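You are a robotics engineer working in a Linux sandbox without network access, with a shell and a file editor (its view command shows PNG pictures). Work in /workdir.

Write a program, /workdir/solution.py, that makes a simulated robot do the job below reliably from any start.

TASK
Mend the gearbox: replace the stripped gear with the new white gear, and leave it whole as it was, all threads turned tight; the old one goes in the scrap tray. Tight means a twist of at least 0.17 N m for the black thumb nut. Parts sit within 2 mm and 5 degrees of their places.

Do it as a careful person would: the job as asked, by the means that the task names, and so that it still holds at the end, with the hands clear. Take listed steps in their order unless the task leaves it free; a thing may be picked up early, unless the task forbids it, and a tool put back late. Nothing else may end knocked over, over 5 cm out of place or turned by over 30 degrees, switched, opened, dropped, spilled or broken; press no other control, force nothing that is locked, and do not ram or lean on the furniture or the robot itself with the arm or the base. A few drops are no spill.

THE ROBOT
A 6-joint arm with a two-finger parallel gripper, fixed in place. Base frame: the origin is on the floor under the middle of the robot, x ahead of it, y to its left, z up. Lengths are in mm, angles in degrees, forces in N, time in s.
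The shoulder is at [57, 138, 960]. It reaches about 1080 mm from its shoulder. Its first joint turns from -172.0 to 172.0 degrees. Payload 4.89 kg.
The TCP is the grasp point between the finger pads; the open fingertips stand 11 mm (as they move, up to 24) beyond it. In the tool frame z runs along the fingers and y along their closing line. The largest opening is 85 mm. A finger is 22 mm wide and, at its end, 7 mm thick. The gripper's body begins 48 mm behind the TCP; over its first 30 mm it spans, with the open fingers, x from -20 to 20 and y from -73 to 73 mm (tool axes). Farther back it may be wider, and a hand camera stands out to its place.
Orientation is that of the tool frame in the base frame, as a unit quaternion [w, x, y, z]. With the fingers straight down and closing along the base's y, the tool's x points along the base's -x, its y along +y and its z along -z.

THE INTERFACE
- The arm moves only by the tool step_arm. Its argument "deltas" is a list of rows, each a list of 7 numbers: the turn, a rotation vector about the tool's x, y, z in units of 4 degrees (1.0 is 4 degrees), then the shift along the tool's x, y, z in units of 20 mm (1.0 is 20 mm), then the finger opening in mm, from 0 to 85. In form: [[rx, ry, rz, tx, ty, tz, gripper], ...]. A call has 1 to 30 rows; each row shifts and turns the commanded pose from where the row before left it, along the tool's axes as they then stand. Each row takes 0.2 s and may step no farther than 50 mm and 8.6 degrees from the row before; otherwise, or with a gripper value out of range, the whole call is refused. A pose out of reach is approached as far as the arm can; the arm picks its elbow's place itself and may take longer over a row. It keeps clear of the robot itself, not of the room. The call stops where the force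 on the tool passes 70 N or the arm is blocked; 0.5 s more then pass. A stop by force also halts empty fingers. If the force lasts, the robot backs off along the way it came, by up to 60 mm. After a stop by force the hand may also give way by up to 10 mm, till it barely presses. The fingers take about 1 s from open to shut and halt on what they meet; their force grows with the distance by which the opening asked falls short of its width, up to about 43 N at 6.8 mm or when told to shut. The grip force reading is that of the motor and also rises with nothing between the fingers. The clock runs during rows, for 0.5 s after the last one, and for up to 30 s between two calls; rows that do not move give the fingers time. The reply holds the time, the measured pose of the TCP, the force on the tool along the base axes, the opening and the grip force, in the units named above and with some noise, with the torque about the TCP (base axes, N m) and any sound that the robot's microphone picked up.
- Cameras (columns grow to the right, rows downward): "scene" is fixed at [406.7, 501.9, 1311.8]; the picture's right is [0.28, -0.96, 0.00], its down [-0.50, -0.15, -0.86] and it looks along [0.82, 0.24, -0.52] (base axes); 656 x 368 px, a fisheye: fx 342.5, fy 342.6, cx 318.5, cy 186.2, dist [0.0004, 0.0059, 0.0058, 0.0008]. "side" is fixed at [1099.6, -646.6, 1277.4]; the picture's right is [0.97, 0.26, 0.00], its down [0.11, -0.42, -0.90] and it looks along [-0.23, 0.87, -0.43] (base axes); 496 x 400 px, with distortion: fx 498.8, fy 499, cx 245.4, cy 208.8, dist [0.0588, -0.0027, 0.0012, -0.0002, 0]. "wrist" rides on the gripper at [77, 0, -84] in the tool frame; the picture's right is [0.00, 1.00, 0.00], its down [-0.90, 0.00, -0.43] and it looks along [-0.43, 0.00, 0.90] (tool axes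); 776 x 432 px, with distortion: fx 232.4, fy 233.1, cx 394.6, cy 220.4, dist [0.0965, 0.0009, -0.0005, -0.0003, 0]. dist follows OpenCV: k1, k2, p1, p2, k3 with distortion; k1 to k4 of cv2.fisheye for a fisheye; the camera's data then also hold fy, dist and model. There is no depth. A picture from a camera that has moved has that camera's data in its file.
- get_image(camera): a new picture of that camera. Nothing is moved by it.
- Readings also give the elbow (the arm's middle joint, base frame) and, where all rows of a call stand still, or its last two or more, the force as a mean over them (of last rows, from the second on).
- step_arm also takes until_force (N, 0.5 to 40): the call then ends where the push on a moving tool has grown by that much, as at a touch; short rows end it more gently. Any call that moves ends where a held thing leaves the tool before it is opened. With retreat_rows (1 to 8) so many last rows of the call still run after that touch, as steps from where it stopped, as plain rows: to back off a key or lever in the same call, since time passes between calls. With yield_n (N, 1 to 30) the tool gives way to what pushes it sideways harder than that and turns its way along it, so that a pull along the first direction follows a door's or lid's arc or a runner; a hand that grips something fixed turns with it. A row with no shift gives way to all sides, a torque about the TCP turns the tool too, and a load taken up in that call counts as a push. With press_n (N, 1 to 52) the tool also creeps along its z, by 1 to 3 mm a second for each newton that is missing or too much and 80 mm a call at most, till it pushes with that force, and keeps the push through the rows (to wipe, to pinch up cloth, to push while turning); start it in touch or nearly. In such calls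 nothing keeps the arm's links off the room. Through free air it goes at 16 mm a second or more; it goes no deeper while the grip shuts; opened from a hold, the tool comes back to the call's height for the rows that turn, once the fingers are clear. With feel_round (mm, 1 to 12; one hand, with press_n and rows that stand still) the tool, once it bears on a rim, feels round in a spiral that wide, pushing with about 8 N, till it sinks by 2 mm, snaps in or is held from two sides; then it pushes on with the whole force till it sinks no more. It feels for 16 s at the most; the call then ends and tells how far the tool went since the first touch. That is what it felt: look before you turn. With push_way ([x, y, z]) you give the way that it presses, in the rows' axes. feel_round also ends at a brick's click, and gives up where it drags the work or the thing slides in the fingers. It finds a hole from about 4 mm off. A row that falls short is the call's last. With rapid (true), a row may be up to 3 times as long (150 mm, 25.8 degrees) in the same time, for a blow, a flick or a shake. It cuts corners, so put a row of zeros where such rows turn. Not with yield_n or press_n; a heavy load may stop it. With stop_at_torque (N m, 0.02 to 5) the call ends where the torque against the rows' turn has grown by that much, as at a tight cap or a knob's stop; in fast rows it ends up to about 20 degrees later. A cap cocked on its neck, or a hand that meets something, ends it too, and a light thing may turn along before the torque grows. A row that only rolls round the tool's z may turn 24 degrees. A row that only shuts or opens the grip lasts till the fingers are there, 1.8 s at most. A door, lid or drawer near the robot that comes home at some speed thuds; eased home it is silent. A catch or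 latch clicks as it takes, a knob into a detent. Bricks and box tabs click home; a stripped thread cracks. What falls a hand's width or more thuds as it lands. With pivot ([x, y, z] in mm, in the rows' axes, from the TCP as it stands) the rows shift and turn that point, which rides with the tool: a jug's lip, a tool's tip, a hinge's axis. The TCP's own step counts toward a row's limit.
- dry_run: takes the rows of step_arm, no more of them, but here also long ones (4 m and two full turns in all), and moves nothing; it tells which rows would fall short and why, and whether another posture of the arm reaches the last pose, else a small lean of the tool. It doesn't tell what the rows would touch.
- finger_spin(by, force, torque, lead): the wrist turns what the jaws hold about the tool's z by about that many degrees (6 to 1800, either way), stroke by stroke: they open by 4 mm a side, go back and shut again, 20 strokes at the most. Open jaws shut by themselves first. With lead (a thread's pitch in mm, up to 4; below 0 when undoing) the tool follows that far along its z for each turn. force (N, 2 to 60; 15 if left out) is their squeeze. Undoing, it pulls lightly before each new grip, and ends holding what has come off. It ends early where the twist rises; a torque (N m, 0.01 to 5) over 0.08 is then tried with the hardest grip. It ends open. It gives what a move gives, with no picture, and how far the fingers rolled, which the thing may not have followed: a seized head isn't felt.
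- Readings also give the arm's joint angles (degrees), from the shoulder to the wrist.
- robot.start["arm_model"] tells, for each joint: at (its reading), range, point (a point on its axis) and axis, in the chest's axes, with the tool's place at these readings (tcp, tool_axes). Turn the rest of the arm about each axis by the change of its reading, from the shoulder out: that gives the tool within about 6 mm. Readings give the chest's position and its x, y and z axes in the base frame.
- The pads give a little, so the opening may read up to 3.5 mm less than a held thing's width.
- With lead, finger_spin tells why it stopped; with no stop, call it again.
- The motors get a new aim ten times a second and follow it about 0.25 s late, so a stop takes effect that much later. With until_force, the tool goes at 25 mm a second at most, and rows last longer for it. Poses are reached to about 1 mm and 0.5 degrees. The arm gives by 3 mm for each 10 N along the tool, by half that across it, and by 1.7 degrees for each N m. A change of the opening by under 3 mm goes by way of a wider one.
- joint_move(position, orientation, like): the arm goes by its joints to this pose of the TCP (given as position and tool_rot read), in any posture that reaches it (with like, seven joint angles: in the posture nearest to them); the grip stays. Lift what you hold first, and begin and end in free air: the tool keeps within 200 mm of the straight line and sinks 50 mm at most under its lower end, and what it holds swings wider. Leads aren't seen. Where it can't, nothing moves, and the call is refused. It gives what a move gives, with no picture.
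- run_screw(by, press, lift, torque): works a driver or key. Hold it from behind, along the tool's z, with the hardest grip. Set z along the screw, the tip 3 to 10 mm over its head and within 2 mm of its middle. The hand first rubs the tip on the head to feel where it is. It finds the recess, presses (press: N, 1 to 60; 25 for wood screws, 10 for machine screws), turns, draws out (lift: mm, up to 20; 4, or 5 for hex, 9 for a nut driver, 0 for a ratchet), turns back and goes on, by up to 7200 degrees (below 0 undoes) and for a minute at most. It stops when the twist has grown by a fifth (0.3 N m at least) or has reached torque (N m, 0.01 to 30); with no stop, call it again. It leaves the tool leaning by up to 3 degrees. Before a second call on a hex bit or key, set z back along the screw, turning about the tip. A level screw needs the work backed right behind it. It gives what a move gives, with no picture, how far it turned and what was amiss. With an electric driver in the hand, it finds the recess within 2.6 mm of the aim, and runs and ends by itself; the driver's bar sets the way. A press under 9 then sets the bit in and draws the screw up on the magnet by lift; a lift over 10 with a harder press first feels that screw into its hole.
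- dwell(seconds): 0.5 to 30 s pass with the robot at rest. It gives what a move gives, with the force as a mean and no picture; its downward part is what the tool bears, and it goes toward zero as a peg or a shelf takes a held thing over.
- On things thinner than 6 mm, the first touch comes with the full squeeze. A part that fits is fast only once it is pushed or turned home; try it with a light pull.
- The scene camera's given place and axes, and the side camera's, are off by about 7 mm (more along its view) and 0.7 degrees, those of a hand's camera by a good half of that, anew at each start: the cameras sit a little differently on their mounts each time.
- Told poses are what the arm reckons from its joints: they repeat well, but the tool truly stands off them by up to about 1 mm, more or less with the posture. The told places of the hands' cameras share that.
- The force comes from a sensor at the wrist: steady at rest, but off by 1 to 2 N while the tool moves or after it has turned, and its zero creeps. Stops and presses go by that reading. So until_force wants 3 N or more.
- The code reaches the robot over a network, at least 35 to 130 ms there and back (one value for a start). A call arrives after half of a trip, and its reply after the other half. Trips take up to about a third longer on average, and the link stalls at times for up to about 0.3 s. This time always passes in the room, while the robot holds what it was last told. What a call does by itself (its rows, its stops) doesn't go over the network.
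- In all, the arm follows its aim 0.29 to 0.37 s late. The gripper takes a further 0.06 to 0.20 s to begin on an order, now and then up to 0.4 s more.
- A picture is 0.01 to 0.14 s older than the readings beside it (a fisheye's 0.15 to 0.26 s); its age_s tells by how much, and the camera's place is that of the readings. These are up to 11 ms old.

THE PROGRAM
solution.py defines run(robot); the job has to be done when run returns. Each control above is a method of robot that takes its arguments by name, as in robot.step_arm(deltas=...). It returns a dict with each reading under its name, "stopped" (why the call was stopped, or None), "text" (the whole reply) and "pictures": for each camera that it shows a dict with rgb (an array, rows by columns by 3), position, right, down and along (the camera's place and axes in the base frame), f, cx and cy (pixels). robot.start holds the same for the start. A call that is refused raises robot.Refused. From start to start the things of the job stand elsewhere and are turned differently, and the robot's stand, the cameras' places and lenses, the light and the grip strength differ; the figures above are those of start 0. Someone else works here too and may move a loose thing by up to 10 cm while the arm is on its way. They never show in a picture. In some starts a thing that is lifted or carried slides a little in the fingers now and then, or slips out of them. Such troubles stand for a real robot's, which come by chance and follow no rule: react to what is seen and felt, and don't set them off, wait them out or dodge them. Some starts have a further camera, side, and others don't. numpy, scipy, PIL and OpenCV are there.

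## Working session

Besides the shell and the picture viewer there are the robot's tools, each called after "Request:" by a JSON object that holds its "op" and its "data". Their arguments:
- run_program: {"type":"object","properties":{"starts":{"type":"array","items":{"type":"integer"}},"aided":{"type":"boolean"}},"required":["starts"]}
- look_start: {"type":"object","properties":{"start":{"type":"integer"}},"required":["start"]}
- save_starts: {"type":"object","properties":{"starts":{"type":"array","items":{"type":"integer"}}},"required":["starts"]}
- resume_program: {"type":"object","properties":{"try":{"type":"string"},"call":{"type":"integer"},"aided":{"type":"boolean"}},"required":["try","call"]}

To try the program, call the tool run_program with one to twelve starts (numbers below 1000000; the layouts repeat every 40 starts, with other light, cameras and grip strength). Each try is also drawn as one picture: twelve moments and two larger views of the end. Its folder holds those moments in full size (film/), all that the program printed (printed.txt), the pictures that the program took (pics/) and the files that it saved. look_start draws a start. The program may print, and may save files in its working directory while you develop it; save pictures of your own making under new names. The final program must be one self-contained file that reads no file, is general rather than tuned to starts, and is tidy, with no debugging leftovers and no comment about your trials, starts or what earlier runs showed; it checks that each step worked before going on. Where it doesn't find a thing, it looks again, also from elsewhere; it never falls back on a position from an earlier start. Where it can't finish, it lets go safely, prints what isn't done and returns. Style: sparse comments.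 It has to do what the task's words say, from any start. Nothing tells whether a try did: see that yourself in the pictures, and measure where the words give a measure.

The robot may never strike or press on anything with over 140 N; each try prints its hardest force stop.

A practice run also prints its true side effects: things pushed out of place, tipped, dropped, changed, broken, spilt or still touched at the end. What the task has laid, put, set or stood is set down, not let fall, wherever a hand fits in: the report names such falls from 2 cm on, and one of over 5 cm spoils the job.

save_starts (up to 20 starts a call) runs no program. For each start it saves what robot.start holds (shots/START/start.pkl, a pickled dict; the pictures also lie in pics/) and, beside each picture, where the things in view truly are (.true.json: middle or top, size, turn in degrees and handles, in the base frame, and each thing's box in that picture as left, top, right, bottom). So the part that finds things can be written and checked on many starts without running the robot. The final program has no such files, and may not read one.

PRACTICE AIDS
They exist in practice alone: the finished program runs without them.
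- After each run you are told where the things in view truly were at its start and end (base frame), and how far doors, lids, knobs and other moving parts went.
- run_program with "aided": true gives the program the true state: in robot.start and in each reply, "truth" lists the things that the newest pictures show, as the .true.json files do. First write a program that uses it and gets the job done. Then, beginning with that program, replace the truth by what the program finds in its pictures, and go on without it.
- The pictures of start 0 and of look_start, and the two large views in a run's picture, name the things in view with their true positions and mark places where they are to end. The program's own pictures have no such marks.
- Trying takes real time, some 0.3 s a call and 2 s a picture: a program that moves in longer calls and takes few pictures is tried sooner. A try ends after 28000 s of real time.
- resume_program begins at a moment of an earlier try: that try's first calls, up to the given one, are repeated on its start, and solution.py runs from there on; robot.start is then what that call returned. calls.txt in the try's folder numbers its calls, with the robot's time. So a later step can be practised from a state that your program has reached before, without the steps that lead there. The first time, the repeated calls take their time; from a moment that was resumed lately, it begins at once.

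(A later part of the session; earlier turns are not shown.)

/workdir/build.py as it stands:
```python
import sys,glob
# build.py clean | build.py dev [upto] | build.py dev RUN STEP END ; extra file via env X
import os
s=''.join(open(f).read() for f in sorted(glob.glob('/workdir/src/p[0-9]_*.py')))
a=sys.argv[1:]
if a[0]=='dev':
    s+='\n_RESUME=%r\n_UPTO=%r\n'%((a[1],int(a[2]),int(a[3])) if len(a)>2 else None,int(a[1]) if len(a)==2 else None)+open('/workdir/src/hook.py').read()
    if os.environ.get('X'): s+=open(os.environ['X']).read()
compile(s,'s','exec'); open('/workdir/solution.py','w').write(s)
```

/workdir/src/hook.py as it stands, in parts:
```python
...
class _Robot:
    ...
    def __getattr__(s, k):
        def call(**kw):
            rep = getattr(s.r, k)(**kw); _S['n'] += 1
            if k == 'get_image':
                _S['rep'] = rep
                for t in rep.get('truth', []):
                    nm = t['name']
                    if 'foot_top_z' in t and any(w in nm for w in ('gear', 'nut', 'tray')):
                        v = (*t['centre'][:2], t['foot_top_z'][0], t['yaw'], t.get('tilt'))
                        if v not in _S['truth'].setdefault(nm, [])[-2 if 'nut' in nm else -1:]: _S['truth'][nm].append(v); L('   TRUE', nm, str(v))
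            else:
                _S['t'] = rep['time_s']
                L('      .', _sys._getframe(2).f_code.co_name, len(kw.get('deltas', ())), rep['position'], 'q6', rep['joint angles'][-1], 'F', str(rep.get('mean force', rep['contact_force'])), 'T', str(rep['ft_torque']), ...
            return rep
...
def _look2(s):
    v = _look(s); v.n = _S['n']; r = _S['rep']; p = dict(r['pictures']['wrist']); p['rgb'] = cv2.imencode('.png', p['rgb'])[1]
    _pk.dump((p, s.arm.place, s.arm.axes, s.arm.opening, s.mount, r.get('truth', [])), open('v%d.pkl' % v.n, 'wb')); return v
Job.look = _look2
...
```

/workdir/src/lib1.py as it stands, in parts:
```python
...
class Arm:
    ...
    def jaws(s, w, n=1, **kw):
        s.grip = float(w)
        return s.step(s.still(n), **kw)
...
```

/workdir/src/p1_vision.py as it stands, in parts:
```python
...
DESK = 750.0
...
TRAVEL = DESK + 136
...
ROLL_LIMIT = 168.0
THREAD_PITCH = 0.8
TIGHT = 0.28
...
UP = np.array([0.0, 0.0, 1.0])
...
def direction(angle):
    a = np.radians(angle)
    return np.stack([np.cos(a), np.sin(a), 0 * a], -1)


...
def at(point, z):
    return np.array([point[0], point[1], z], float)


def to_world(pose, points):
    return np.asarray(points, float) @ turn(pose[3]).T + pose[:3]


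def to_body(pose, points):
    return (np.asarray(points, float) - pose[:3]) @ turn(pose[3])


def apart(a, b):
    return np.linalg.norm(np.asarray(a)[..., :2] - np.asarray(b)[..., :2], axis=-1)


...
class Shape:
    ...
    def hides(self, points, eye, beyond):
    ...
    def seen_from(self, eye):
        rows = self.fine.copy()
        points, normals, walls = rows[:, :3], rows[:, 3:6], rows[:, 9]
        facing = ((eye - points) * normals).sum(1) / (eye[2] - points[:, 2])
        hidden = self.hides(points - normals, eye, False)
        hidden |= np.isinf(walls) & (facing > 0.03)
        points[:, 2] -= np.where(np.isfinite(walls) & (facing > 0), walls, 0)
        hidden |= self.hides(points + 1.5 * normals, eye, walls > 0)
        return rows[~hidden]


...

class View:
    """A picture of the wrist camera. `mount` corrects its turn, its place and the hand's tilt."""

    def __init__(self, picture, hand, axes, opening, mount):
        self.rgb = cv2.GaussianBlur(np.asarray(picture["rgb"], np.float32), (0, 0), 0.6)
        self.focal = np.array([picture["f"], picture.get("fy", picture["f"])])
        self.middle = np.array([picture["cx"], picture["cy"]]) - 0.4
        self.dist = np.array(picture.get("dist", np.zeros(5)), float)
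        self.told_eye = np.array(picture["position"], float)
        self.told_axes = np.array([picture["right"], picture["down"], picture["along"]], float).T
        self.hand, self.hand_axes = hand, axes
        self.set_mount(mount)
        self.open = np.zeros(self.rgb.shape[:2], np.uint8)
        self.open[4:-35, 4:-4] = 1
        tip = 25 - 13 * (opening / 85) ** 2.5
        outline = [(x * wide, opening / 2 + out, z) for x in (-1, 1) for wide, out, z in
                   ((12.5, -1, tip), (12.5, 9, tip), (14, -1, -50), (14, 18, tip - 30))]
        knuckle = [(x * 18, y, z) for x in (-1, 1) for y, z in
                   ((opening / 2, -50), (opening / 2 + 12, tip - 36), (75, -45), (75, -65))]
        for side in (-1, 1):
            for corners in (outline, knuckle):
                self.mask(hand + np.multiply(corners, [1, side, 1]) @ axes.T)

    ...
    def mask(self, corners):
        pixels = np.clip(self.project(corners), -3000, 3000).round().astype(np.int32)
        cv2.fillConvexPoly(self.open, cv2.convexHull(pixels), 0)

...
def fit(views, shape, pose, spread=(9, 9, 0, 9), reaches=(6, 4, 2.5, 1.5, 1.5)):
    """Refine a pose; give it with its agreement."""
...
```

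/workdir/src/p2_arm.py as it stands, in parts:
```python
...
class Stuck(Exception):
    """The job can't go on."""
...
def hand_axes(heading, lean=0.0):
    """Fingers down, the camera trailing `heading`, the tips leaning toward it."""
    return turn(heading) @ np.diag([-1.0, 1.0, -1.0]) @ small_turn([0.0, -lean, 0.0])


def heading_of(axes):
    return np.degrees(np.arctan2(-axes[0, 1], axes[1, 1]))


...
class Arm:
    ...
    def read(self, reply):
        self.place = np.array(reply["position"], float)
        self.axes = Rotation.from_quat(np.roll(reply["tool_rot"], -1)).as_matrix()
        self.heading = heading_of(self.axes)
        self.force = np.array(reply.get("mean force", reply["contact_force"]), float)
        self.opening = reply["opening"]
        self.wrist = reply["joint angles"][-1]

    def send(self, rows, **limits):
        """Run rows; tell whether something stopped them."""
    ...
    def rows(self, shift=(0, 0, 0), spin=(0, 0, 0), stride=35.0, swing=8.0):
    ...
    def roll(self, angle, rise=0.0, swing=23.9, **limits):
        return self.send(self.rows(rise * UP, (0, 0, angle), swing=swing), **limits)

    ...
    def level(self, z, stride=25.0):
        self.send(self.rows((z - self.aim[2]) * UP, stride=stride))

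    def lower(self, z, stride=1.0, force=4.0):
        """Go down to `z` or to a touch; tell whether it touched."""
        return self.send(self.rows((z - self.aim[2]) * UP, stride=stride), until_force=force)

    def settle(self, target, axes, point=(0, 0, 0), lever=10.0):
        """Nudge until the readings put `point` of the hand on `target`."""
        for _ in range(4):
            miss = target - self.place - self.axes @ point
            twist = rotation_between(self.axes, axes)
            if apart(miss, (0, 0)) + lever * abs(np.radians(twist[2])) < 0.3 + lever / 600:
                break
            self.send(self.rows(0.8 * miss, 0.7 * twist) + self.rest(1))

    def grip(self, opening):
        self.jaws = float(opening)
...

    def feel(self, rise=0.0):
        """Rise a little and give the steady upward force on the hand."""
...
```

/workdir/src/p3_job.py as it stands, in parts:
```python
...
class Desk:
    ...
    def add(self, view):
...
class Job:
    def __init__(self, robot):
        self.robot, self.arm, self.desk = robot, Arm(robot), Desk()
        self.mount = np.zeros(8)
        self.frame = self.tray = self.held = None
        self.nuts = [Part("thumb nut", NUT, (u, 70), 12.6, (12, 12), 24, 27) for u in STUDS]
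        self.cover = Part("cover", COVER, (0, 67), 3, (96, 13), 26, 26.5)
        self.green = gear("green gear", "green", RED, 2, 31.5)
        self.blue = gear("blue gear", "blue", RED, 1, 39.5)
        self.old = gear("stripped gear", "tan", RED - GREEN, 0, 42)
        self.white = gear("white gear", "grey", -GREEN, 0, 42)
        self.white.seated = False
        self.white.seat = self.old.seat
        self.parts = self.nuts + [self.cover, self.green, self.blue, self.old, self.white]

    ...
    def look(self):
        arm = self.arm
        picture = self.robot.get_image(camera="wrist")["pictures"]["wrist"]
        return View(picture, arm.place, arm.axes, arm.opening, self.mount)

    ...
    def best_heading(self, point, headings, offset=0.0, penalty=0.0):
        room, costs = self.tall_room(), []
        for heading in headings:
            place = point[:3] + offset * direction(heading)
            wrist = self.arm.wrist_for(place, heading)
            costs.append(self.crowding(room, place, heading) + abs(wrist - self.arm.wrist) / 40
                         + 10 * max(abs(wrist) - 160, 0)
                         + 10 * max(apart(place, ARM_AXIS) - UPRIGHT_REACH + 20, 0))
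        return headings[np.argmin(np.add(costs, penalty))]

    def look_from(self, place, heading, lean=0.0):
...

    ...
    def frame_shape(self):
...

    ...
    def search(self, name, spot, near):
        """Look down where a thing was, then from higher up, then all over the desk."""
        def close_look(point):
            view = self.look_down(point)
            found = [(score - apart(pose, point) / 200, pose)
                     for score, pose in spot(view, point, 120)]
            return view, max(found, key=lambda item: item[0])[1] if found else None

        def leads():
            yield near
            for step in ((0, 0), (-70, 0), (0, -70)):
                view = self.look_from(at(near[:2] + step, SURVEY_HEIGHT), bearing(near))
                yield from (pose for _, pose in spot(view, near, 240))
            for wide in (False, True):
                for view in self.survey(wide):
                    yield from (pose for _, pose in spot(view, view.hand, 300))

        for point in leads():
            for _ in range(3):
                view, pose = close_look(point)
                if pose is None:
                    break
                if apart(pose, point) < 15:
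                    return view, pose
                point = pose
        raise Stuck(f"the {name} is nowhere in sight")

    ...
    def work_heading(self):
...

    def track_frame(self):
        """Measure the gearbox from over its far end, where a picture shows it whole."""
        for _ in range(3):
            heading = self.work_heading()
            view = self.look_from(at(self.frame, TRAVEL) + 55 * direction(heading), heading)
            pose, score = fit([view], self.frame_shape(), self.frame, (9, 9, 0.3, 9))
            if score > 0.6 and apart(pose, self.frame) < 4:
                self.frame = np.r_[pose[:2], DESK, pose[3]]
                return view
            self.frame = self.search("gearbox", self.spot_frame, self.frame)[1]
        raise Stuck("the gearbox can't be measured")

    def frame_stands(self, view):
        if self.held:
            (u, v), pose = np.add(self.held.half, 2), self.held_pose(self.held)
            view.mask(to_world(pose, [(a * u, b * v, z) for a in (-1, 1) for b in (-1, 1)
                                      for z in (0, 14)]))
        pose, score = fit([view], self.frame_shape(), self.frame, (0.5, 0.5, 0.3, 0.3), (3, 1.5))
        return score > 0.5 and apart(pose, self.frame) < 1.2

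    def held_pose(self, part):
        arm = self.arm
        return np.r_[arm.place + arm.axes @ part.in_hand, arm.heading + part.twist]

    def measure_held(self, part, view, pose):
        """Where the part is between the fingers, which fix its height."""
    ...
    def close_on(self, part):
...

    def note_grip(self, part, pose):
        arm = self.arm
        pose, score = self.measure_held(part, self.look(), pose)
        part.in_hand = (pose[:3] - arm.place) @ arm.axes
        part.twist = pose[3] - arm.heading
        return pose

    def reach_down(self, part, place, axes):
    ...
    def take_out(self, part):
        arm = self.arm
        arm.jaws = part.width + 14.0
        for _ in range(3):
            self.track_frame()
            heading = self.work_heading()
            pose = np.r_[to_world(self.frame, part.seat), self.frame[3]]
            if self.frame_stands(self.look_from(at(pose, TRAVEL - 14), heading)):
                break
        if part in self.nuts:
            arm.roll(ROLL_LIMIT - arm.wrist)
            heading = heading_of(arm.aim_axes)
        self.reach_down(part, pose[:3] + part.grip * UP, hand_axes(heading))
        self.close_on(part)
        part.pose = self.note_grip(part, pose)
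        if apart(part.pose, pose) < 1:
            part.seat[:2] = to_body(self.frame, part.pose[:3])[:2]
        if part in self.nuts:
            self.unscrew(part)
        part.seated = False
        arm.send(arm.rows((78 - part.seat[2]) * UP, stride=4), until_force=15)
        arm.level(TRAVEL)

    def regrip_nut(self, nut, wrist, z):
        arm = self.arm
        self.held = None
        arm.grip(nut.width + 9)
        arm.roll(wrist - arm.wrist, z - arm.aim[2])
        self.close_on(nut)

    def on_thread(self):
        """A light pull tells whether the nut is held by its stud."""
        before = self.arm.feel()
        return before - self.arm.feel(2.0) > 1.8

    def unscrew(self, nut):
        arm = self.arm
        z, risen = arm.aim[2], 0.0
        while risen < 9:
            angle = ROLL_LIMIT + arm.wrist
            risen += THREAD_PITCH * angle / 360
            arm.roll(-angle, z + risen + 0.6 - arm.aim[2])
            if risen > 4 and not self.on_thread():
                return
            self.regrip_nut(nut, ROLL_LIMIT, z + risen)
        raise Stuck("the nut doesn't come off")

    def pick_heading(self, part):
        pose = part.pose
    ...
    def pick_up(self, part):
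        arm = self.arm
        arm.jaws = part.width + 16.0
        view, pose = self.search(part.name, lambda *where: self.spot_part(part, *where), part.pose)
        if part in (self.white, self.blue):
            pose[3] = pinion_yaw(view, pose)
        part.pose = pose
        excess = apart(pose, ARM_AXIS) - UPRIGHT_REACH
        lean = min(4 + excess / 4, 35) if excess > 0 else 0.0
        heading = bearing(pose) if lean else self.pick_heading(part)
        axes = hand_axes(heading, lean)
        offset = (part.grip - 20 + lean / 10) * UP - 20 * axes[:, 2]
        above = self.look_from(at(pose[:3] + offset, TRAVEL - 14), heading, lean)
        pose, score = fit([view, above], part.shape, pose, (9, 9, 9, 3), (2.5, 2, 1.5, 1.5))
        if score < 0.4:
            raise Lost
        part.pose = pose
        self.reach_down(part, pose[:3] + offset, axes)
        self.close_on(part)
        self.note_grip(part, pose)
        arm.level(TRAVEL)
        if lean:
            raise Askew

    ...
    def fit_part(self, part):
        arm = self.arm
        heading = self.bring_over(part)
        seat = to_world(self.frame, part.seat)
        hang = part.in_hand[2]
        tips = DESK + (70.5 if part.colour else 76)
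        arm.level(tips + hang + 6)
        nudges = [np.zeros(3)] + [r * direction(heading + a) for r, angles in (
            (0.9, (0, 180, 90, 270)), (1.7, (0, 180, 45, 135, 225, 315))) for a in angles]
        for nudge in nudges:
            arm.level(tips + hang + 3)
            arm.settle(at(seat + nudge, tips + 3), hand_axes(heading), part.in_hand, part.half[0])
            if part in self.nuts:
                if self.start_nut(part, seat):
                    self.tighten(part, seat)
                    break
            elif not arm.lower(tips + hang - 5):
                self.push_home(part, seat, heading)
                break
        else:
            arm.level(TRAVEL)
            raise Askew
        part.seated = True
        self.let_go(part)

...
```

```bash
cd /workdir && cat > ed.py <<'E'
import re
def rep(f,*pairs):
    f='/workdir/src/'+f; s=open(f).read()
    for a,b in zip(pairs[::2],pairs[1::2]):
        assert s.count(a)==1,(s.count(a),a); s=s.replace(a,b)
    open(f,'w').write(s)
def func(f,name,new):
    """replace def name (any indent) with new text (may hold several defs; '' deletes)"""
    f='/workdir/src/'+f; s=open(f).read()
    m=list(re.finditer(r'^( *)def %s\('%name,s,re.M)); assert len(m)==1,(name,len(m)); m=m[0]; ind=len(m[1])
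    e=re.search(r'\n+(?= {0,%d}\S)'%ind,s[m.end():]); end=m.end()+e.start() if e else len(s.rstrip('\n'))
    if not new: end=m.end()+e.end()
    open(f,'w').write(s[:m.start()]+new.strip('\n')+s[end:])
E
python - <<'E'
from ed import *
rep('p1_vision.py',
"def __init__(self, picture, hand, axes, opening, mount):","def __init__(self, picture, hand, opening, rig, mount):",
'''        self.told_eye = np.array(picture["position"], float)
        self.told_axes = np.array([picture["right"], picture["down"], picture["along"]], float).T
        self.hand, self.hand_axes = hand, axes
''','''        self.told_axes = camera_axes(picture)
        self.hand, self.hand_axes = hand, self.told_axes @ rig[1].T
        self.told_eye = hand + self.hand_axes @ rig[0]
''',"[1, side, 1]) @ axes.T)","[1, side, 1]) @ self.hand_axes.T)",
'''class View:
    """A picture of the wrist camera. `mount` corrects its turn, its place and the hand's tilt."""
''','''def camera_axes(picture):
    return np.array([picture["right"], picture["down"], picture["along"]], float).T


class View:
    """A picture of the wrist camera.

    `rig` is the camera's told place and axes on the hand; `mount` corrects its turn,
    its place and the hand's tilt.
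    """
''',"hidden |= self.hides(points + 1.5 * normals, eye, walls > 0)","hidden |= self.hides(points + 1.5 * normals, eye, False)\n        hidden |= self.hides(points + 0.5 * normals, eye, walls > 0)",
"tip = 25 - 13 * (opening / 85) ** 2.5","tip = 24 - 13 * (opening / 85) ** 2.5")
rep('p2_arm.py',"miss = target - self.place - self.axes @ point","miss = at(target - self.place - self.axes @ point, 0)",
'''        self.opening = reply["opening"]''','''        self.torque = reply["ft_torque"][2]
        self.opening = reply["opening"]''',"for _ in range(4):","for _ in range(3):")
rep('p3_job.py',"        self.mount = np.zeros(8)\n",'''        picture = robot.start["pictures"]["wrist"]
        self.rig = ((picture["position"] - self.arm.place) @ self.arm.axes,
                    self.arm.axes.T @ camera_axes(picture))
        self.mount = np.zeros(8)
''',"View(picture, arm.place, arm.axes, arm.opening, self.mount)","View(picture, arm.place, arm.opening, self.rig, self.mount)",
'''from over its far end, where a picture shows it whole."""
        for _ in range(3):
            heading = self.work_heading()
            view = self.look_from(at(self.frame, TRAVEL) + 55 * direction(heading), heading)
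''','''from its label's side, where a picture shows it whole."""
        for _ in range(3):
            heading = self.frame[3] + 90
            view = self.look_from(at(self.frame, TRAVEL) + 38 * direction(heading), heading)
''','''        part.pose = self.note_grip(part, pose)
        if apart(part.pose, pose) < 1:
            part.seat[:2] = to_body(self.frame, part.pose[:3])[:2]
''','''        self.note_grip(part, pose)
''','''        arm.level(TRAVEL)

    def regrip''','''        arm.level(TRAVEL)
        self.measure_held(part, self.look(), self.held_pose(part))

    def regrip''','''        pose, score = self.measure_held(part, self.look(), pose)
        part.in_hand = (pose[:3] - arm.place) @ arm.axes
        part.twist = pose[3] - arm.heading
        return pose
''','''        part.pose = pose
        part.in_hand = (pose[:3] - arm.place) @ arm.axes
        part.twist = pose[3] - arm.heading
''','''        self.note_grip(part, pose)
        arm.level(TRAVEL)
        if lean''','''        self.note_grip(part, self.measure_held(part, self.look(), pose)[0])
        arm.level(TRAVEL)
        if lean''',"        self.white.seat = self.old.seat\n","",
'''        for _ in range(3):
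            heading = self.work_heading()
            if part not in self.nuts:''','''        for _ in range(3):
            self.track_frame()
            heading = self.work_heading()
            if part not in self.nuts:''','''                break
            self.track_frame()
        return heading''','''                break
        return heading''','''        tips = DESK + (70.5 if part.colour else 76)
''','''        tips = DESK + (70.5 if part.colour else 76)
        if part in self.nuts:
            drag = self.wind_back()
            heading = heading_of(arm.aim_axes)
''','''self.start_nut(part, seat):
                    self.tighten(part, seat)''','''self.start_nut(part, seat, drag[0]):
                    self.tighten(part, seat, drag[1])''')
func('p3_job.py','frame_stands','''
    def frame_stands(self, view):
        self.hide_held(view)
        pose, score = fit([view], self.frame_shape(), self.frame, (0.5, 0.5, 0.3, 0.3), (3, 1.5))
        return score > 0.5 and apart(pose, self.frame) < 1.5

    def hide_held(self, view):
        if self.held:
            (u, v), pose = np.add(self.held.half, 2), self.held_pose(self.held)
            pose[3] = self.arm.heading
            view.mask(to_world(pose, [(a * u, b * v, z) for a in (-1, 1) for b in (-1, 1)
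                                      for z in (0, 14)]))
''')
rep('p3_job.py',"            pose, score = fit([view], self.frame_shape(), self.frame, (9, 9, 0.3, 9))","            self.hide_held(view)\n            pose, score = fit([view], self.frame_shape(), self.frame, (9, 9, 0.3, 9))")
func('p3_job.py','regrip_nut','''
    def regrip_nut(self, nut, wrist, place):
        """Open, roll back and shut again; give the force that was read with open jaws."""
        arm = self.arm
        self.held = None
        arm.grip(nut.width + 9)
        unloaded = arm.force[2]
        arm.roll(wrist - arm.wrist)
        arm.send(arm.rows(place - arm.aim))
        self.close_on(nut)
        return unloaded
''')
func('p3_job.py','on_thread','''
    def on_thread(self, unloaded, steps):
        """A light pull tells whether the nut is held by its stud."""
        return any(unloaded - self.arm.feel(0.8 * bool(k)) > 1.8 for k in range(steps))
''')
func('p3_job.py','unscrew','''
    def unscrew(self, nut):
        arm = self.arm
        home, risen, unloaded = arm.aim, 0.0, None
        while risen < 9:
            angle = ROLL_LIMIT + arm.wrist
            risen += THREAD_PITCH * angle / 360
            arm.roll(-angle, home[2] + risen + 0.5 - arm.aim[2])
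            if risen > 4 and not self.on_thread(unloaded, 4):
                return
            unloaded = self.regrip_nut(nut, ROLL_LIMIT, home + risen * UP)
        raise Stuck("the nut doesn't come off")
''')
func('p3_job.py','start_nut','''
    def wind_back(self):
        """Roll to the start of a stroke; give what a stroke in free air adds to force and twist."""
        arm = self.arm
        readings = []
        for wrist in (ROLL_LIMIT, -ROLL_LIMIT):
            arm.roll(wrist - arm.wrist)
            readings.append(np.array([arm.feel(), arm.torque]))
        return readings[0] - readings[1]

    def start_nut(self, nut, seat, drag):
        arm = self.arm
        arm.lower(seat[2] + nut.in_hand[2] + 1, 0.7, 3)
        arm.level(arm.aim[2] - 1.2)
        arm.roll(ROLL_LIMIT - arm.wrist, -0.7)
        return self.on_thread(drag, 7)
''')
func('p3_job.py','tighten','''
    def tighten(self, nut, seat, drag):
        arm = self.arm
        home, third = seat + nut.grip * UP, 2 * ROLL_LIMIT / 3
        for stroke in range(10):
            self.regrip_nut(nut, -ROLL_LIMIT, home + max(4 - 0.75 * stroke, 0) * UP)
            if any(arm.roll(third, -THREAD_PITCH * third / 360,
                            stop_at_torque=0.09 + max(drag / 3, 0)) for _ in range(3)):
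                self.regrip_nut(nut, min(arm.wrist, 60), home)
                if arm.roll(75, swing=2.5, stop_at_torque=TIGHT + drag / 9):
                    return
        raise Stuck("the nut doesn't get tight")
''')
rep('hook.py',"(p, s.arm.place, s.arm.axes, s.arm.opening, s.mount,","(p, s.arm.place, s.arm.opening, s.rig, s.mount,","rep['stopped'] or ''","(rep['stopped'] or '')[11:60]")
E
python build.py dev
```

```text
(no output)
```

Request:
{"op": "run_program", "data": {"starts": [7,8,9,12,13,15,16,17], "aided": true}}

```text
start 7: the program ran to its end; ended at 878 s after 551 calls; force stops 0; side effects: none; picture: runs/016_start7/film.png
truly, at the start (base frame, mm): gearbox frame middle [730.0, 503.0, 788.0], turned -46.0 degrees; gearbox cover middle [730.0, 503.0, 824.0], turned -46.0 degrees; white gear middle [555.0, 659.0, 768.0], turned 139.0 degrees; blue gear middle [738.0, 495.0, 805.0], turned -46.0 degrees; green gear middle [762.0, 470.0, 809.0], turned -46.0 degrees; black thumb nut middle [671.0, 564.0, 826.0], turned -46.0 degrees; black thumb nut middle [789.0, 442.0, 826.0], turned -46.0 degrees; stripped gear middle [715.0, 521.0, 801.0], turned -46.0 degrees; tray scrap top [894.0, 364.0, 754.0], turned -15.0 degrees
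truly, at the end (base frame, mm): gearbox frame middle [731.0, 505.0, 788.0], turned -45.0 degrees; gearbox cover middle [731.0, 504.0, 824.0], turned -46.0 degrees; white gear middle [714.0, 521.0, 801.0], turned 134.0 degrees; blue gear middle [738.0, 497.0, 805.0], turned -44.0 degrees; green gear middle [763.0, 472.0, 809.0], turned -30.0 degrees; black thumb nut middle [671.0, 565.0, 826.0], turned 74.0 degrees; black thumb nut middle [790.0, 444.0, 826.0], turned -31.0 degrees; stripped gear middle [889.0, 361.0, 768.0], turned -90.0 degrees; tray scrap top [894.0, 364.0, 754.0], turned -15.0 degrees; white knight middle [889.0, 660.0, 770.0], turned 59.0 degrees; white rook middle [878.0, 671.0, 770.0], turned -16.0 degrees; white bishop middle [900.0, 650.0, 771.0], turned -16.0 degrees; white queen middle [911.0, 639.0, 772.0], turned -33.0 degrees; white king middle [922.0, 628.0, 773.0], turned -45.0 degrees; white bishop middle [933.0, 617.0, 771.0], turned -19.0 degrees; white knight middle [944.0, 606.0, 770.0], turned 49.0 degrees
truly, parts that move: carton lid turns from 0 (shut) to 150 (open) degrees: -0 at the start, -0 to -0 on the way, -0 at the end; clock start and pause key slides from 0 (shut) to 2 (open) mm: -0 at the start, -0 to -0 on the way, -0 at the end; clock plus one minute key slides from 0 (shut) to 2 (open) mm: -0 at the start, -0 to -0 on the way, -0 at the end; clock reset key slides from 0 (shut) to 2 (open) mm: -0 at the start, -0 to -0 on the way, -0 at the end; clock lever turns from -4 (shut) to 4 (open) degrees: 3.5 at the start, 3.5 to 3.5 on the way, 3.5 at the end
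340 Askew @bring_over:1006 (thumb nut+85)
441 Askew @bring_over:1006 (thumb nut-85)
464 Askew @bring_over:1006 (thumb nut-85)
end 551 877.7

start 8: the program ran to its end; ended at 822 s after 491 calls; force stops 0; side effects: none; picture: runs/016_start8/film.png
truly, at the start (base frame, mm): gearbox frame middle [740.0, 540.0, 788.0], turned -51.0 degrees; gearbox cover middle [740.0, 540.0, 824.0], turned -51.0 degrees; white gear middle [512.0, 767.0, 768.0], turned -117.0 degrees; blue gear middle [747.0, 531.0, 805.0], turned -51.0 degrees; green gear middle [768.0, 505.0, 809.0], turned -51.0 degrees; black thumb nut middle [686.0, 606.0, 826.0], turned -51.0 degrees; black thumb nut middle [793.0, 474.0, 826.0], turned -51.0 degrees; stripped gear middle [726.0, 559.0, 801.0], turned -51.0 degrees; tray scrap top [819.0, 353.0, 754.0], turned -40.0 degrees
truly, at the end (base frame, mm): gearbox frame middle [739.0, 540.0, 788.0], turned -51.0 degrees; gearbox cover middle [740.0, 540.0, 824.0], turned -51.0 degrees; white gear middle [725.0, 558.0, 801.0], turned 130.0 degrees; blue gear middle [747.0, 532.0, 805.0], turned -6.0 degrees; green gear middle [768.0, 505.0, 809.0], turned -39.0 degrees; black thumb nut middle [686.0, 606.0, 826.0], turned 118.0 degrees; black thumb nut middle [793.0, 474.0, 826.0], turned 113.0 degrees; stripped gear middle [818.0, 351.0, 768.0], turned -15.0 degrees; tray scrap top [819.0, 353.0, 754.0], turned -40.0 degrees; white queen middle [875.0, 675.0, 772.0], turned -33.0 degrees; white king middle [886.0, 664.0, 773.0], turned -45.0 degrees; white bishop middle [864.0, 686.0, 771.0], turned -16.0 degrees; white knight middle [853.0, 696.0, 770.0], turned 59.0 degrees; white bishop middle [897.0, 653.0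, 771.0], turned -19.0 degrees; white rook middle [843.0, 707.0, 770.0], turned -16.0 degrees; white knight middle [908.0, 642.0, 770.0], turned 49.0 degrees
truly, parts that move: clock lever turns from -4 (shut) to 4 (open) degrees: 3.5 at the start, 3.5 to 3.5 on the way, 3.5 at the end; carton lid turns from 0 (shut) to 150 (open) degrees: -0 at the start, -0 to -0 on the way, -0 at the end; clock start and pause key slides from 0 (shut) to 2 (open) mm: -0 at the start, -0 to -0 on the way, -0 at the end; clock plus one minute key slides from 0 (shut) to 2 (open) mm: -0 at the start, -0 to -0 on the way, -0 at the end
end 491 821.5

start 9: the program ran to its end; ended at 868 s after 526 calls; force stops 0; side effects: none; picture: runs/016_start9/film.png
truly, at the start (base frame, mm): gearbox frame middle [626.0, 447.0, 788.0], turned -43.0 degrees; gearbox cover middle [626.0, 447.0, 824.0], turned -43.0 degrees; white gear middle [422.0, 681.0, 768.0], turned -146.0 degrees; blue gear middle [635.0, 439.0, 805.0], turned -43.0 degrees; green gear middle [660.0, 416.0, 809.0], turned -43.0 degrees; black thumb nut middle [564.0, 505.0, 826.0], turned -43.0 degrees; black thumb nut middle [688.0, 389.0, 826.0], turned -43.0 degrees; stripped gear middle [611.0, 464.0, 801.0], turned -43.0 degrees; tray scrap top [697.0, 243.0, 754.0], turned -42.0 degrees; scrap tray middle [697.0, 243.0, 760.0], turned -42.0 degrees; gearbox leaflet middle [946.0, 70.0, 883.0], turned -44.0 degrees
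truly, at the end (base frame, mm): gearbox frame middle [627.0, 447.0, 788.0], turned -43.0 degrees; gearbox cover middle [627.0, 447.0, 824.0], turned -43.0 degrees; white gear middle [610.0, 463.0, 801.0], turned 139.0 degrees; blue gear middle [635.0, 440.0, 805.0], turned -42.0 degrees; green gear middle [660.0, 416.0, 809.0], turned -43.0 degrees; black thumb nut middle [565.0, 505.0, 826.0], turned 93.0 degrees; black thumb nut middle [689.0, 390.0, 826.0], turned 87.0 degrees; stripped gear middle [697.0, 242.0, 768.0], turned -45.0 degrees; tray scrap top [697.0, 243.0, 754.0], turned -42.0 degrees; white queen middle [769.0, 569.0, 772.0], turned -33.0 degrees; white knight middle [747.0, 590.0, 770.0], turned 59.0 degrees; white bishop middle [758.0, 580.0, 771.0], turned -16.0 degrees; white rook middle [737.0, 601.0, 770.0], turned -16.0 degrees; white king middle [780.0, 558.0, 773.0], turned -45.0 degrees; white bishop middle [791.0, 547.0, 771.0], turned -19.0 degrees; white knight middle [802.0, 536.0, 770.0], turned 49.0 degrees
truly, parts that move: carton lid turns from 0 (shut) to 150 (open) degrees: -0 at the start, -0 to -0 on the way, -0 at the end; clock start and pause key slides from 0 (shut) to 2 (open) mm: -0 at the start, -0 to -0 on the way, -0 at the end; clock lever turns from -4 (shut) to 4 (open) degrees: 3.5 at the start, 3.5 to 3.5 on the way, 3.5 at the end
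344 Askew @bring_over:1006 (thumb nut+85)
436 Lost @close_on:833 (thumb nut-85)
end 526 868.5

start 12: the program ran to its end; ended at 814 s after 507 calls; force stops 0; side effects: none; picture: runs/016_start12/film.png
truly, at the start (base frame, mm): gearbox frame middle [591.0, 456.0, 788.0], turned -70.0 degrees; gearbox cover middle [591.0, 456.0, 824.0], turned -70.0 degrees; white gear middle [485.0, 607.0, 768.0], turned 125.0 degrees; blue gear middle [595.0, 446.0, 805.0], turned -70.0 degrees; green gear middle [607.0, 413.0, 809.0], turned -70.0 degrees; black thumb nut middle [562.0, 536.0, 826.0], turned -70.0 degrees; black thumb nut middle [621.0, 376.0, 826.0], turned -70.0 degrees; stripped gear middle [585.0, 479.0, 801.0], turned -70.0 degrees; tray scrap top [738.0, 270.0, 754.0], turned 48.0 degrees; spares tray middle [443.0, 624.0, 754.0], turned -54.0 degrees
truly, at the end (base frame, mm): gearbox frame middle [591.0, 457.0, 788.0], turned -70.0 degrees; gearbox cover middle [592.0, 457.0, 824.0], turned -70.0 degrees; white gear middle [584.0, 479.0, 801.0], turned -26.0 degrees; blue gear middle [595.0, 447.0, 805.0], turned 106.0 degrees; green gear middle [607.0, 414.0, 809.0], turned -84.0 degrees; black thumb nut middle [562.0, 537.0, 826.0], turned 96.0 degrees; black thumb nut middle [620.0, 377.0, 826.0], turned 102.0 degrees; stripped gear middle [740.0, 267.0, 768.0], turned -120.0 degrees; tray scrap top [738.0, 270.0, 754.0], turned 48.0 degrees; white knight middle [747.0, 589.0, 770.0], turned 59.0 degrees; white rook middle [737.0, 601.0, 770.0], turned -16.0 degrees; white bishop middle [759.0, 579.0, 771.0], turned -16.0 degrees; white queen middle [769.0, 569.0, 772.0], turned -33.0 degrees; white king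 middle [780.0, 557.0, 773.0], turned -45.0 degrees; white bishop middle [791.0, 546.0, 771.0], turned -19.0 degrees; white knight middle [802.0, 535.0, 770.0], turned 49.0 degrees
truly, parts that move: carton lid turns from 0 (shut) to 150 (open) degrees: -0 at the start, -0 to -0 on the way, -0 at the end; clock start and pause key slides from 0 (shut) to 2 (open) mm: -0 at the start, -0 to -0 on the way, -0 at the end; clock lever turns from -4 (shut) to 4 (open) degrees: 3.5 at the start, 3.5 to 3.5 on the way, 3.5 at the end
308 Lost @track_frame:788 ()
end 507 813.6

start 13: the program ran to its end; ended at 85 s after 63 calls; force stops 0; side effects: none; picture: runs/016_start13/film.png
truly, at the start (base frame, mm): gearbox frame middle [661.0, 419.0, 788.0], turned -53.0 degrees; gearbox cover middle [661.0, 419.0, 824.0], turned -53.0 degrees; white gear middle [460.0, 661.0, 768.0], turned -96.0 degrees; blue gear middle [667.0, 410.0, 805.0], turned -53.0 degrees; green gear middle [688.0, 383.0, 809.0], turned -53.0 degrees; black thumb nut middle [610.0, 487.0, 826.0], turned -53.0 degrees; black thumb nut middle [712.0, 351.0, 826.0], turned -53.0 degrees; stripped gear middle [648.0, 439.0, 801.0], turned -53.0 degrees; tray scrap top [798.0, 256.0, 754.0], turned -50.0 degrees; spares tray middle [502.0, 655.0, 754.0], turned -46.0 degrees
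truly, at the end (base frame, mm): gearbox frame middle [661.0, 419.0, 788.0], turned -53.0 degrees; gearbox cover middle [661.0, 419.0, 824.0], turned -53.0 degrees; white gear middle [460.0, 661.0, 768.0], turned -96.0 degrees; blue gear middle [667.0, 410.0, 805.0], turned -53.0 degrees; green gear middle [688.0, 383.0, 809.0], turned -53.0 degrees; black thumb nut middle [610.0, 487.0, 826.0], turned -53.0 degrees; black thumb nut middle [712.0, 351.0, 826.0], turned -53.0 degrees; stripped gear middle [648.0, 439.0, 801.0], turned -53.0 degrees; tray scrap top [798.0, 256.0, 754.0], turned -50.0 degrees; scrap tray middle [798.0, 256.0, 760.0], turned -50.0 degrees; white rook middle [808.0, 601.0, 770.0], turned -16.0 degrees; folding chessboard middle [860.0, 577.0, 755.0], turned -45.0 degrees; wooden piece tray middle [917.0, 401.0, 757.0], turned -41.0 degrees; spares tray middle [502.0, 655.0, 754.0], turned -46.0 degrees; far chessboard half middle [909.0, 626.0, 758.0], turned to -0.0 degrees (shut 180.0, open 0.0); black rook middle [884.0, 677.0, 770.0], turned -31.0 degrees
truly, parts that move: carton lid turns from 0 (shut) to 150 (open) degrees: -0 at the start, -0 to -0 on the way, -0 at the end; far chessboard half turns from 180 (shut) to 0 (open) degrees: -0 at the start, -0 to -0 on the way, -0 at the end
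62 Stuck the views of the gearbox don't agree@calibrate:778 ()
Stopped: the views of the gearbox don't agree. Not done: find the gearbox, the scrap tray and the white gear; take off the thumb nut; take off the thumb nut; take off the cover; take off the green gear; take off the blue gear; scrap the stripped gear; fit the white gear; fit the blue gear; fit the green gear; fit the cover; fit the thumb nut; fit the thumb nut; check the finished work
end 63 85.4

start 15: the program ran to its end; ended at 804 s after 504 calls; force stops 0; side effects: none; picture: runs/016_start15/film.png
truly, at the start (base frame, mm): gearbox frame middle [712.0, 549.0, 788.0], turned -24.0 degrees; gearbox cover middle [712.0, 549.0, 824.0], turned -24.0 degrees; white gear middle [492.0, 664.0, 768.0], turned 89.0 degrees; blue gear middle [722.0, 544.0, 805.0], turned -24.0 degrees; green gear middle [754.0, 531.0, 809.0], turned -24.0 degrees; black thumb nut middle [634.0, 583.0, 826.0], turned -24.0 degrees; black thumb nut middle [790.0, 515.0, 826.0], turned -24.0 degrees; stripped gear middle [691.0, 560.0, 801.0], turned -24.0 degrees; tray scrap top [728.0, 283.0, 754.0], turned -41.0 degrees
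truly, at the end (base frame, mm): gearbox frame middle [711.0, 548.0, 788.0], turned -24.0 degrees; gearbox cover middle [712.0, 548.0, 824.0], turned -24.0 degrees; white gear middle [690.0, 558.0, 801.0], turned 156.0 degrees; blue gear middle [722.0, 544.0, 805.0], turned -24.0 degrees; green gear middle [753.0, 530.0, 809.0], turned -24.0 degrees; black thumb nut middle [634.0, 583.0, 826.0], turned 120.0 degrees; black thumb nut middle [789.0, 514.0, 826.0], turned 156.0 degrees; stripped gear middle [730.0, 283.0, 768.0], turned -75.0 degrees; tray scrap top [728.0, 283.0, 754.0], turned -41.0 degrees; white rook middle [772.0, 636.0, 770.0], turned -16.0 degrees; white knight middle [783.0, 625.0, 770.0], turned 59.0 degrees; white bishop middle [794.0, 615.0, 771.0], turned -16.0 degrees; white queen middle [804.0, 604.0, 772.0], turned -33.0 degrees; white pawn middle [782.0, 648.0, 768.0], turned -52.0 degrees; white pawn middle [794.0, 637.0, 768.0], turned -46.0 degrees; white king middle [816.0, 593.0, 773.0], turned -45.0 degrees
truly, parts that move: carton lid turns from 0 (shut) to 150 (open) degrees: -0 at the start, -0 to -0 on the way, -0 at the end; clock start and pause key slides from 0 (shut) to 2 (open) mm: -0 at the start, -0 to -0 on the way, -0 at the end; clock lever turns from -4 (shut) to 4 (open) degrees: 3.5 at the start, 3.5 to 3.5 on the way, 3.5 at the end
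415 Askew @bring_over:1006 (thumb nut-85)
420 Lost @set_down:942 (thumb nut-85)
end 504 804.4

start 16: the program ran to its end; ended at 342 s after 194 calls; force stops 0; side effects: gb cover is still touched; picture: runs/016_start16/film.png
truly, at the start (base frame, mm): gearbox frame middle [703.0, 479.0, 788.0], turned -44.0 degrees; gearbox cover middle [703.0, 479.0, 824.0], turned -44.0 degrees; white gear middle [817.0, 575.0, 764.0], turned 141.0 degrees; blue gear middle [711.0, 471.0, 805.0], turned -44.0 degrees; green gear middle [736.0, 447.0, 809.0], turned -44.0 degrees; black thumb nut middle [641.0, 537.0, 826.0], turned -44.0 degrees; black thumb nut middle [764.0, 420.0, 826.0], turned -44.0 degrees; stripped gear middle [687.0, 496.0, 801.0], turned -44.0 degrees; tray scrap top [904.0, 363.0, 754.0], turned -42.0 degrees
truly, at the end (base frame, mm): gearbox frame middle [703.0, 479.0, 788.0], turned -44.0 degrees; gearbox cover middle [703.0, 480.0, 927.0], turned -44.0 degrees; white gear middle [817.0, 575.0, 764.0], turned 141.0 degrees; blue gear middle [711.0, 471.0, 805.0], turned -44.0 degrees; green gear middle [736.0, 448.0, 809.0], turned -44.0 degrees; black thumb nut middle [816.0, 309.0, 756.0], turned -157.0 degrees; black thumb nut middle [860.0, 265.0, 756.0], turned -101.0 degrees; stripped gear middle [687.0, 497.0, 801.0], turned -44.0 degrees; tray scrap top [904.0, 363.0, 754.0], turned -42.0 degrees; scrap tray middle [904.0, 363.0, 760.0], turned -42.0 degrees; spares tray middle [597.0, 700.0, 754.0], turned -40.0 degrees; white knight middle [889.0, 661.0, 770.0], turned 59.0 degrees; white rook middle [878.0, 672.0, 770.0], turned -16.0 degrees; white bishop middle [900.0, 651.0, 771.0], turned -16.0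 degrees; white queen middle [910.0, 640.0, 772.0], turned -33.0 degrees; white king middle [921.0, 628.0, 773.0], turned -45.0 degrees
truly, parts that move: clock start and pause key slides from 0 (shut) to 2 (open) mm: -0 at the start, -0 to -0 on the way, -0 at the end; clock lever turns from -4 (shut) to 4 (open) degrees: 3.5 at the start, 3.5 to 3.5 on the way, 3.5 at the end; clock plus one minute key slides from 0 (shut) to 2 (open) mm: -0 at the start, -0 to -0 on the way, -0 at the end
193 Stuck there's no free place on the desk@parking_place:971 (cover)
Stopped: there's no free place on the desk. Not done: take off the cover; take off the green gear; take off the blue gear; scrap the stripped gear; fit the white gear; fit the blue gear; fit the green gear; fit the cover; fit the thumb nut; fit the thumb nut; check the finished work
end 194 342.4

start 17: the program ran to its end; ended at 835 s after 523 calls; force stops 0; side effects: none; picture: runs/016_start17/film.png
truly, at the start (base frame, mm): gearbox frame middle [640.0, 548.0, 788.0], turned -43.0 degrees; gearbox cover middle [640.0, 548.0, 824.0], turned -43.0 degrees; white gear middle [505.0, 505.0, 764.0], turned 4.0 degrees; blue gear middle [648.0, 541.0, 805.0], turned -43.0 degrees; green gear middle [674.0, 517.0, 809.0], turned -43.0 degrees; black thumb nut middle [578.0, 606.0, 826.0], turned -43.0 degrees; black thumb nut middle [702.0, 491.0, 826.0], turned -43.0 degrees; stripped gear middle [625.0, 566.0, 801.0], turned -43.0 degrees; tray scrap top [709.0, 332.0, 754.0], turned -47.0 degrees
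truly, at the end (base frame, mm): gearbox frame middle [641.0, 549.0, 788.0], turned -43.0 degrees; gearbox cover middle [641.0, 549.0, 824.0], turned -43.0 degrees; white gear middle [624.0, 565.0, 801.0], turned 34.0 degrees; blue gear middle [649.0, 541.0, 805.0], turned -46.0 degrees; green gear middle [674.0, 518.0, 809.0], turned -42.0 degrees; black thumb nut middle [579.0, 607.0, 826.0], turned -55.0 degrees; black thumb nut middle [703.0, 491.0, 826.0], turned 116.0 degrees; stripped gear middle [709.0, 334.0, 768.0], turned -45.0 degrees; tray scrap top [709.0, 332.0, 754.0], turned -47.0 degrees; white knight middle [747.0, 660.0, 770.0], turned 59.0 degrees; white rook middle [737.0, 671.0, 770.0], turned -16.0 degrees; white queen middle [769.0, 639.0, 772.0], turned -33.0 degrees; white bishop middle [759.0, 650.0, 771.0], turned -16.0 degrees; white king middle [780.0, 628.0, 773.0], turned -45.0 degrees; white bishop middle [791.0, 617.0, 771.0], turned -19.0 degrees; white pawn middle [759.0, 672.0, 768.0], turned -46.0 degrees
truly, parts that move: carton lid turns from 0 (shut) to 150 (open) degrees: -0 at the start, -0 to -0 on the way, -0 at the end; clock start and pause key slides from 0 (shut) to 2 (open) mm: -0 at the start, -0 to -0 on the way, -0 at the end; clock lever turns from -4 (shut) to 4 (open) degrees: 3.5 at the start, 3.5 to 3.5 on the way, 3.5 at the end; clock plus one minute key slides from 0 (shut) to 2 (open) mm: -0 at the start, -0 to -0 on the way, -0 at the end
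249 Lost @close_on:833 (blue gear)
end 523 835.3
```

```bash
cd /workdir; ls; wc -l src/*.py
```

```text
build.py
ed.py
mont.py
pics
runs
shots
solution.py
src
st.py
start0
tr.py
v
  104 src/ba.py
   31 src/ba2.py
   29 src/cam0.py
   29 src/dev.py
   76 src/hook.py
   45 src/lib0.py
   58 src/lib1.py
  415 src/p1_vision.py
  129 src/p2_arm.py
  571 src/p3_job.py
 1487 total
```

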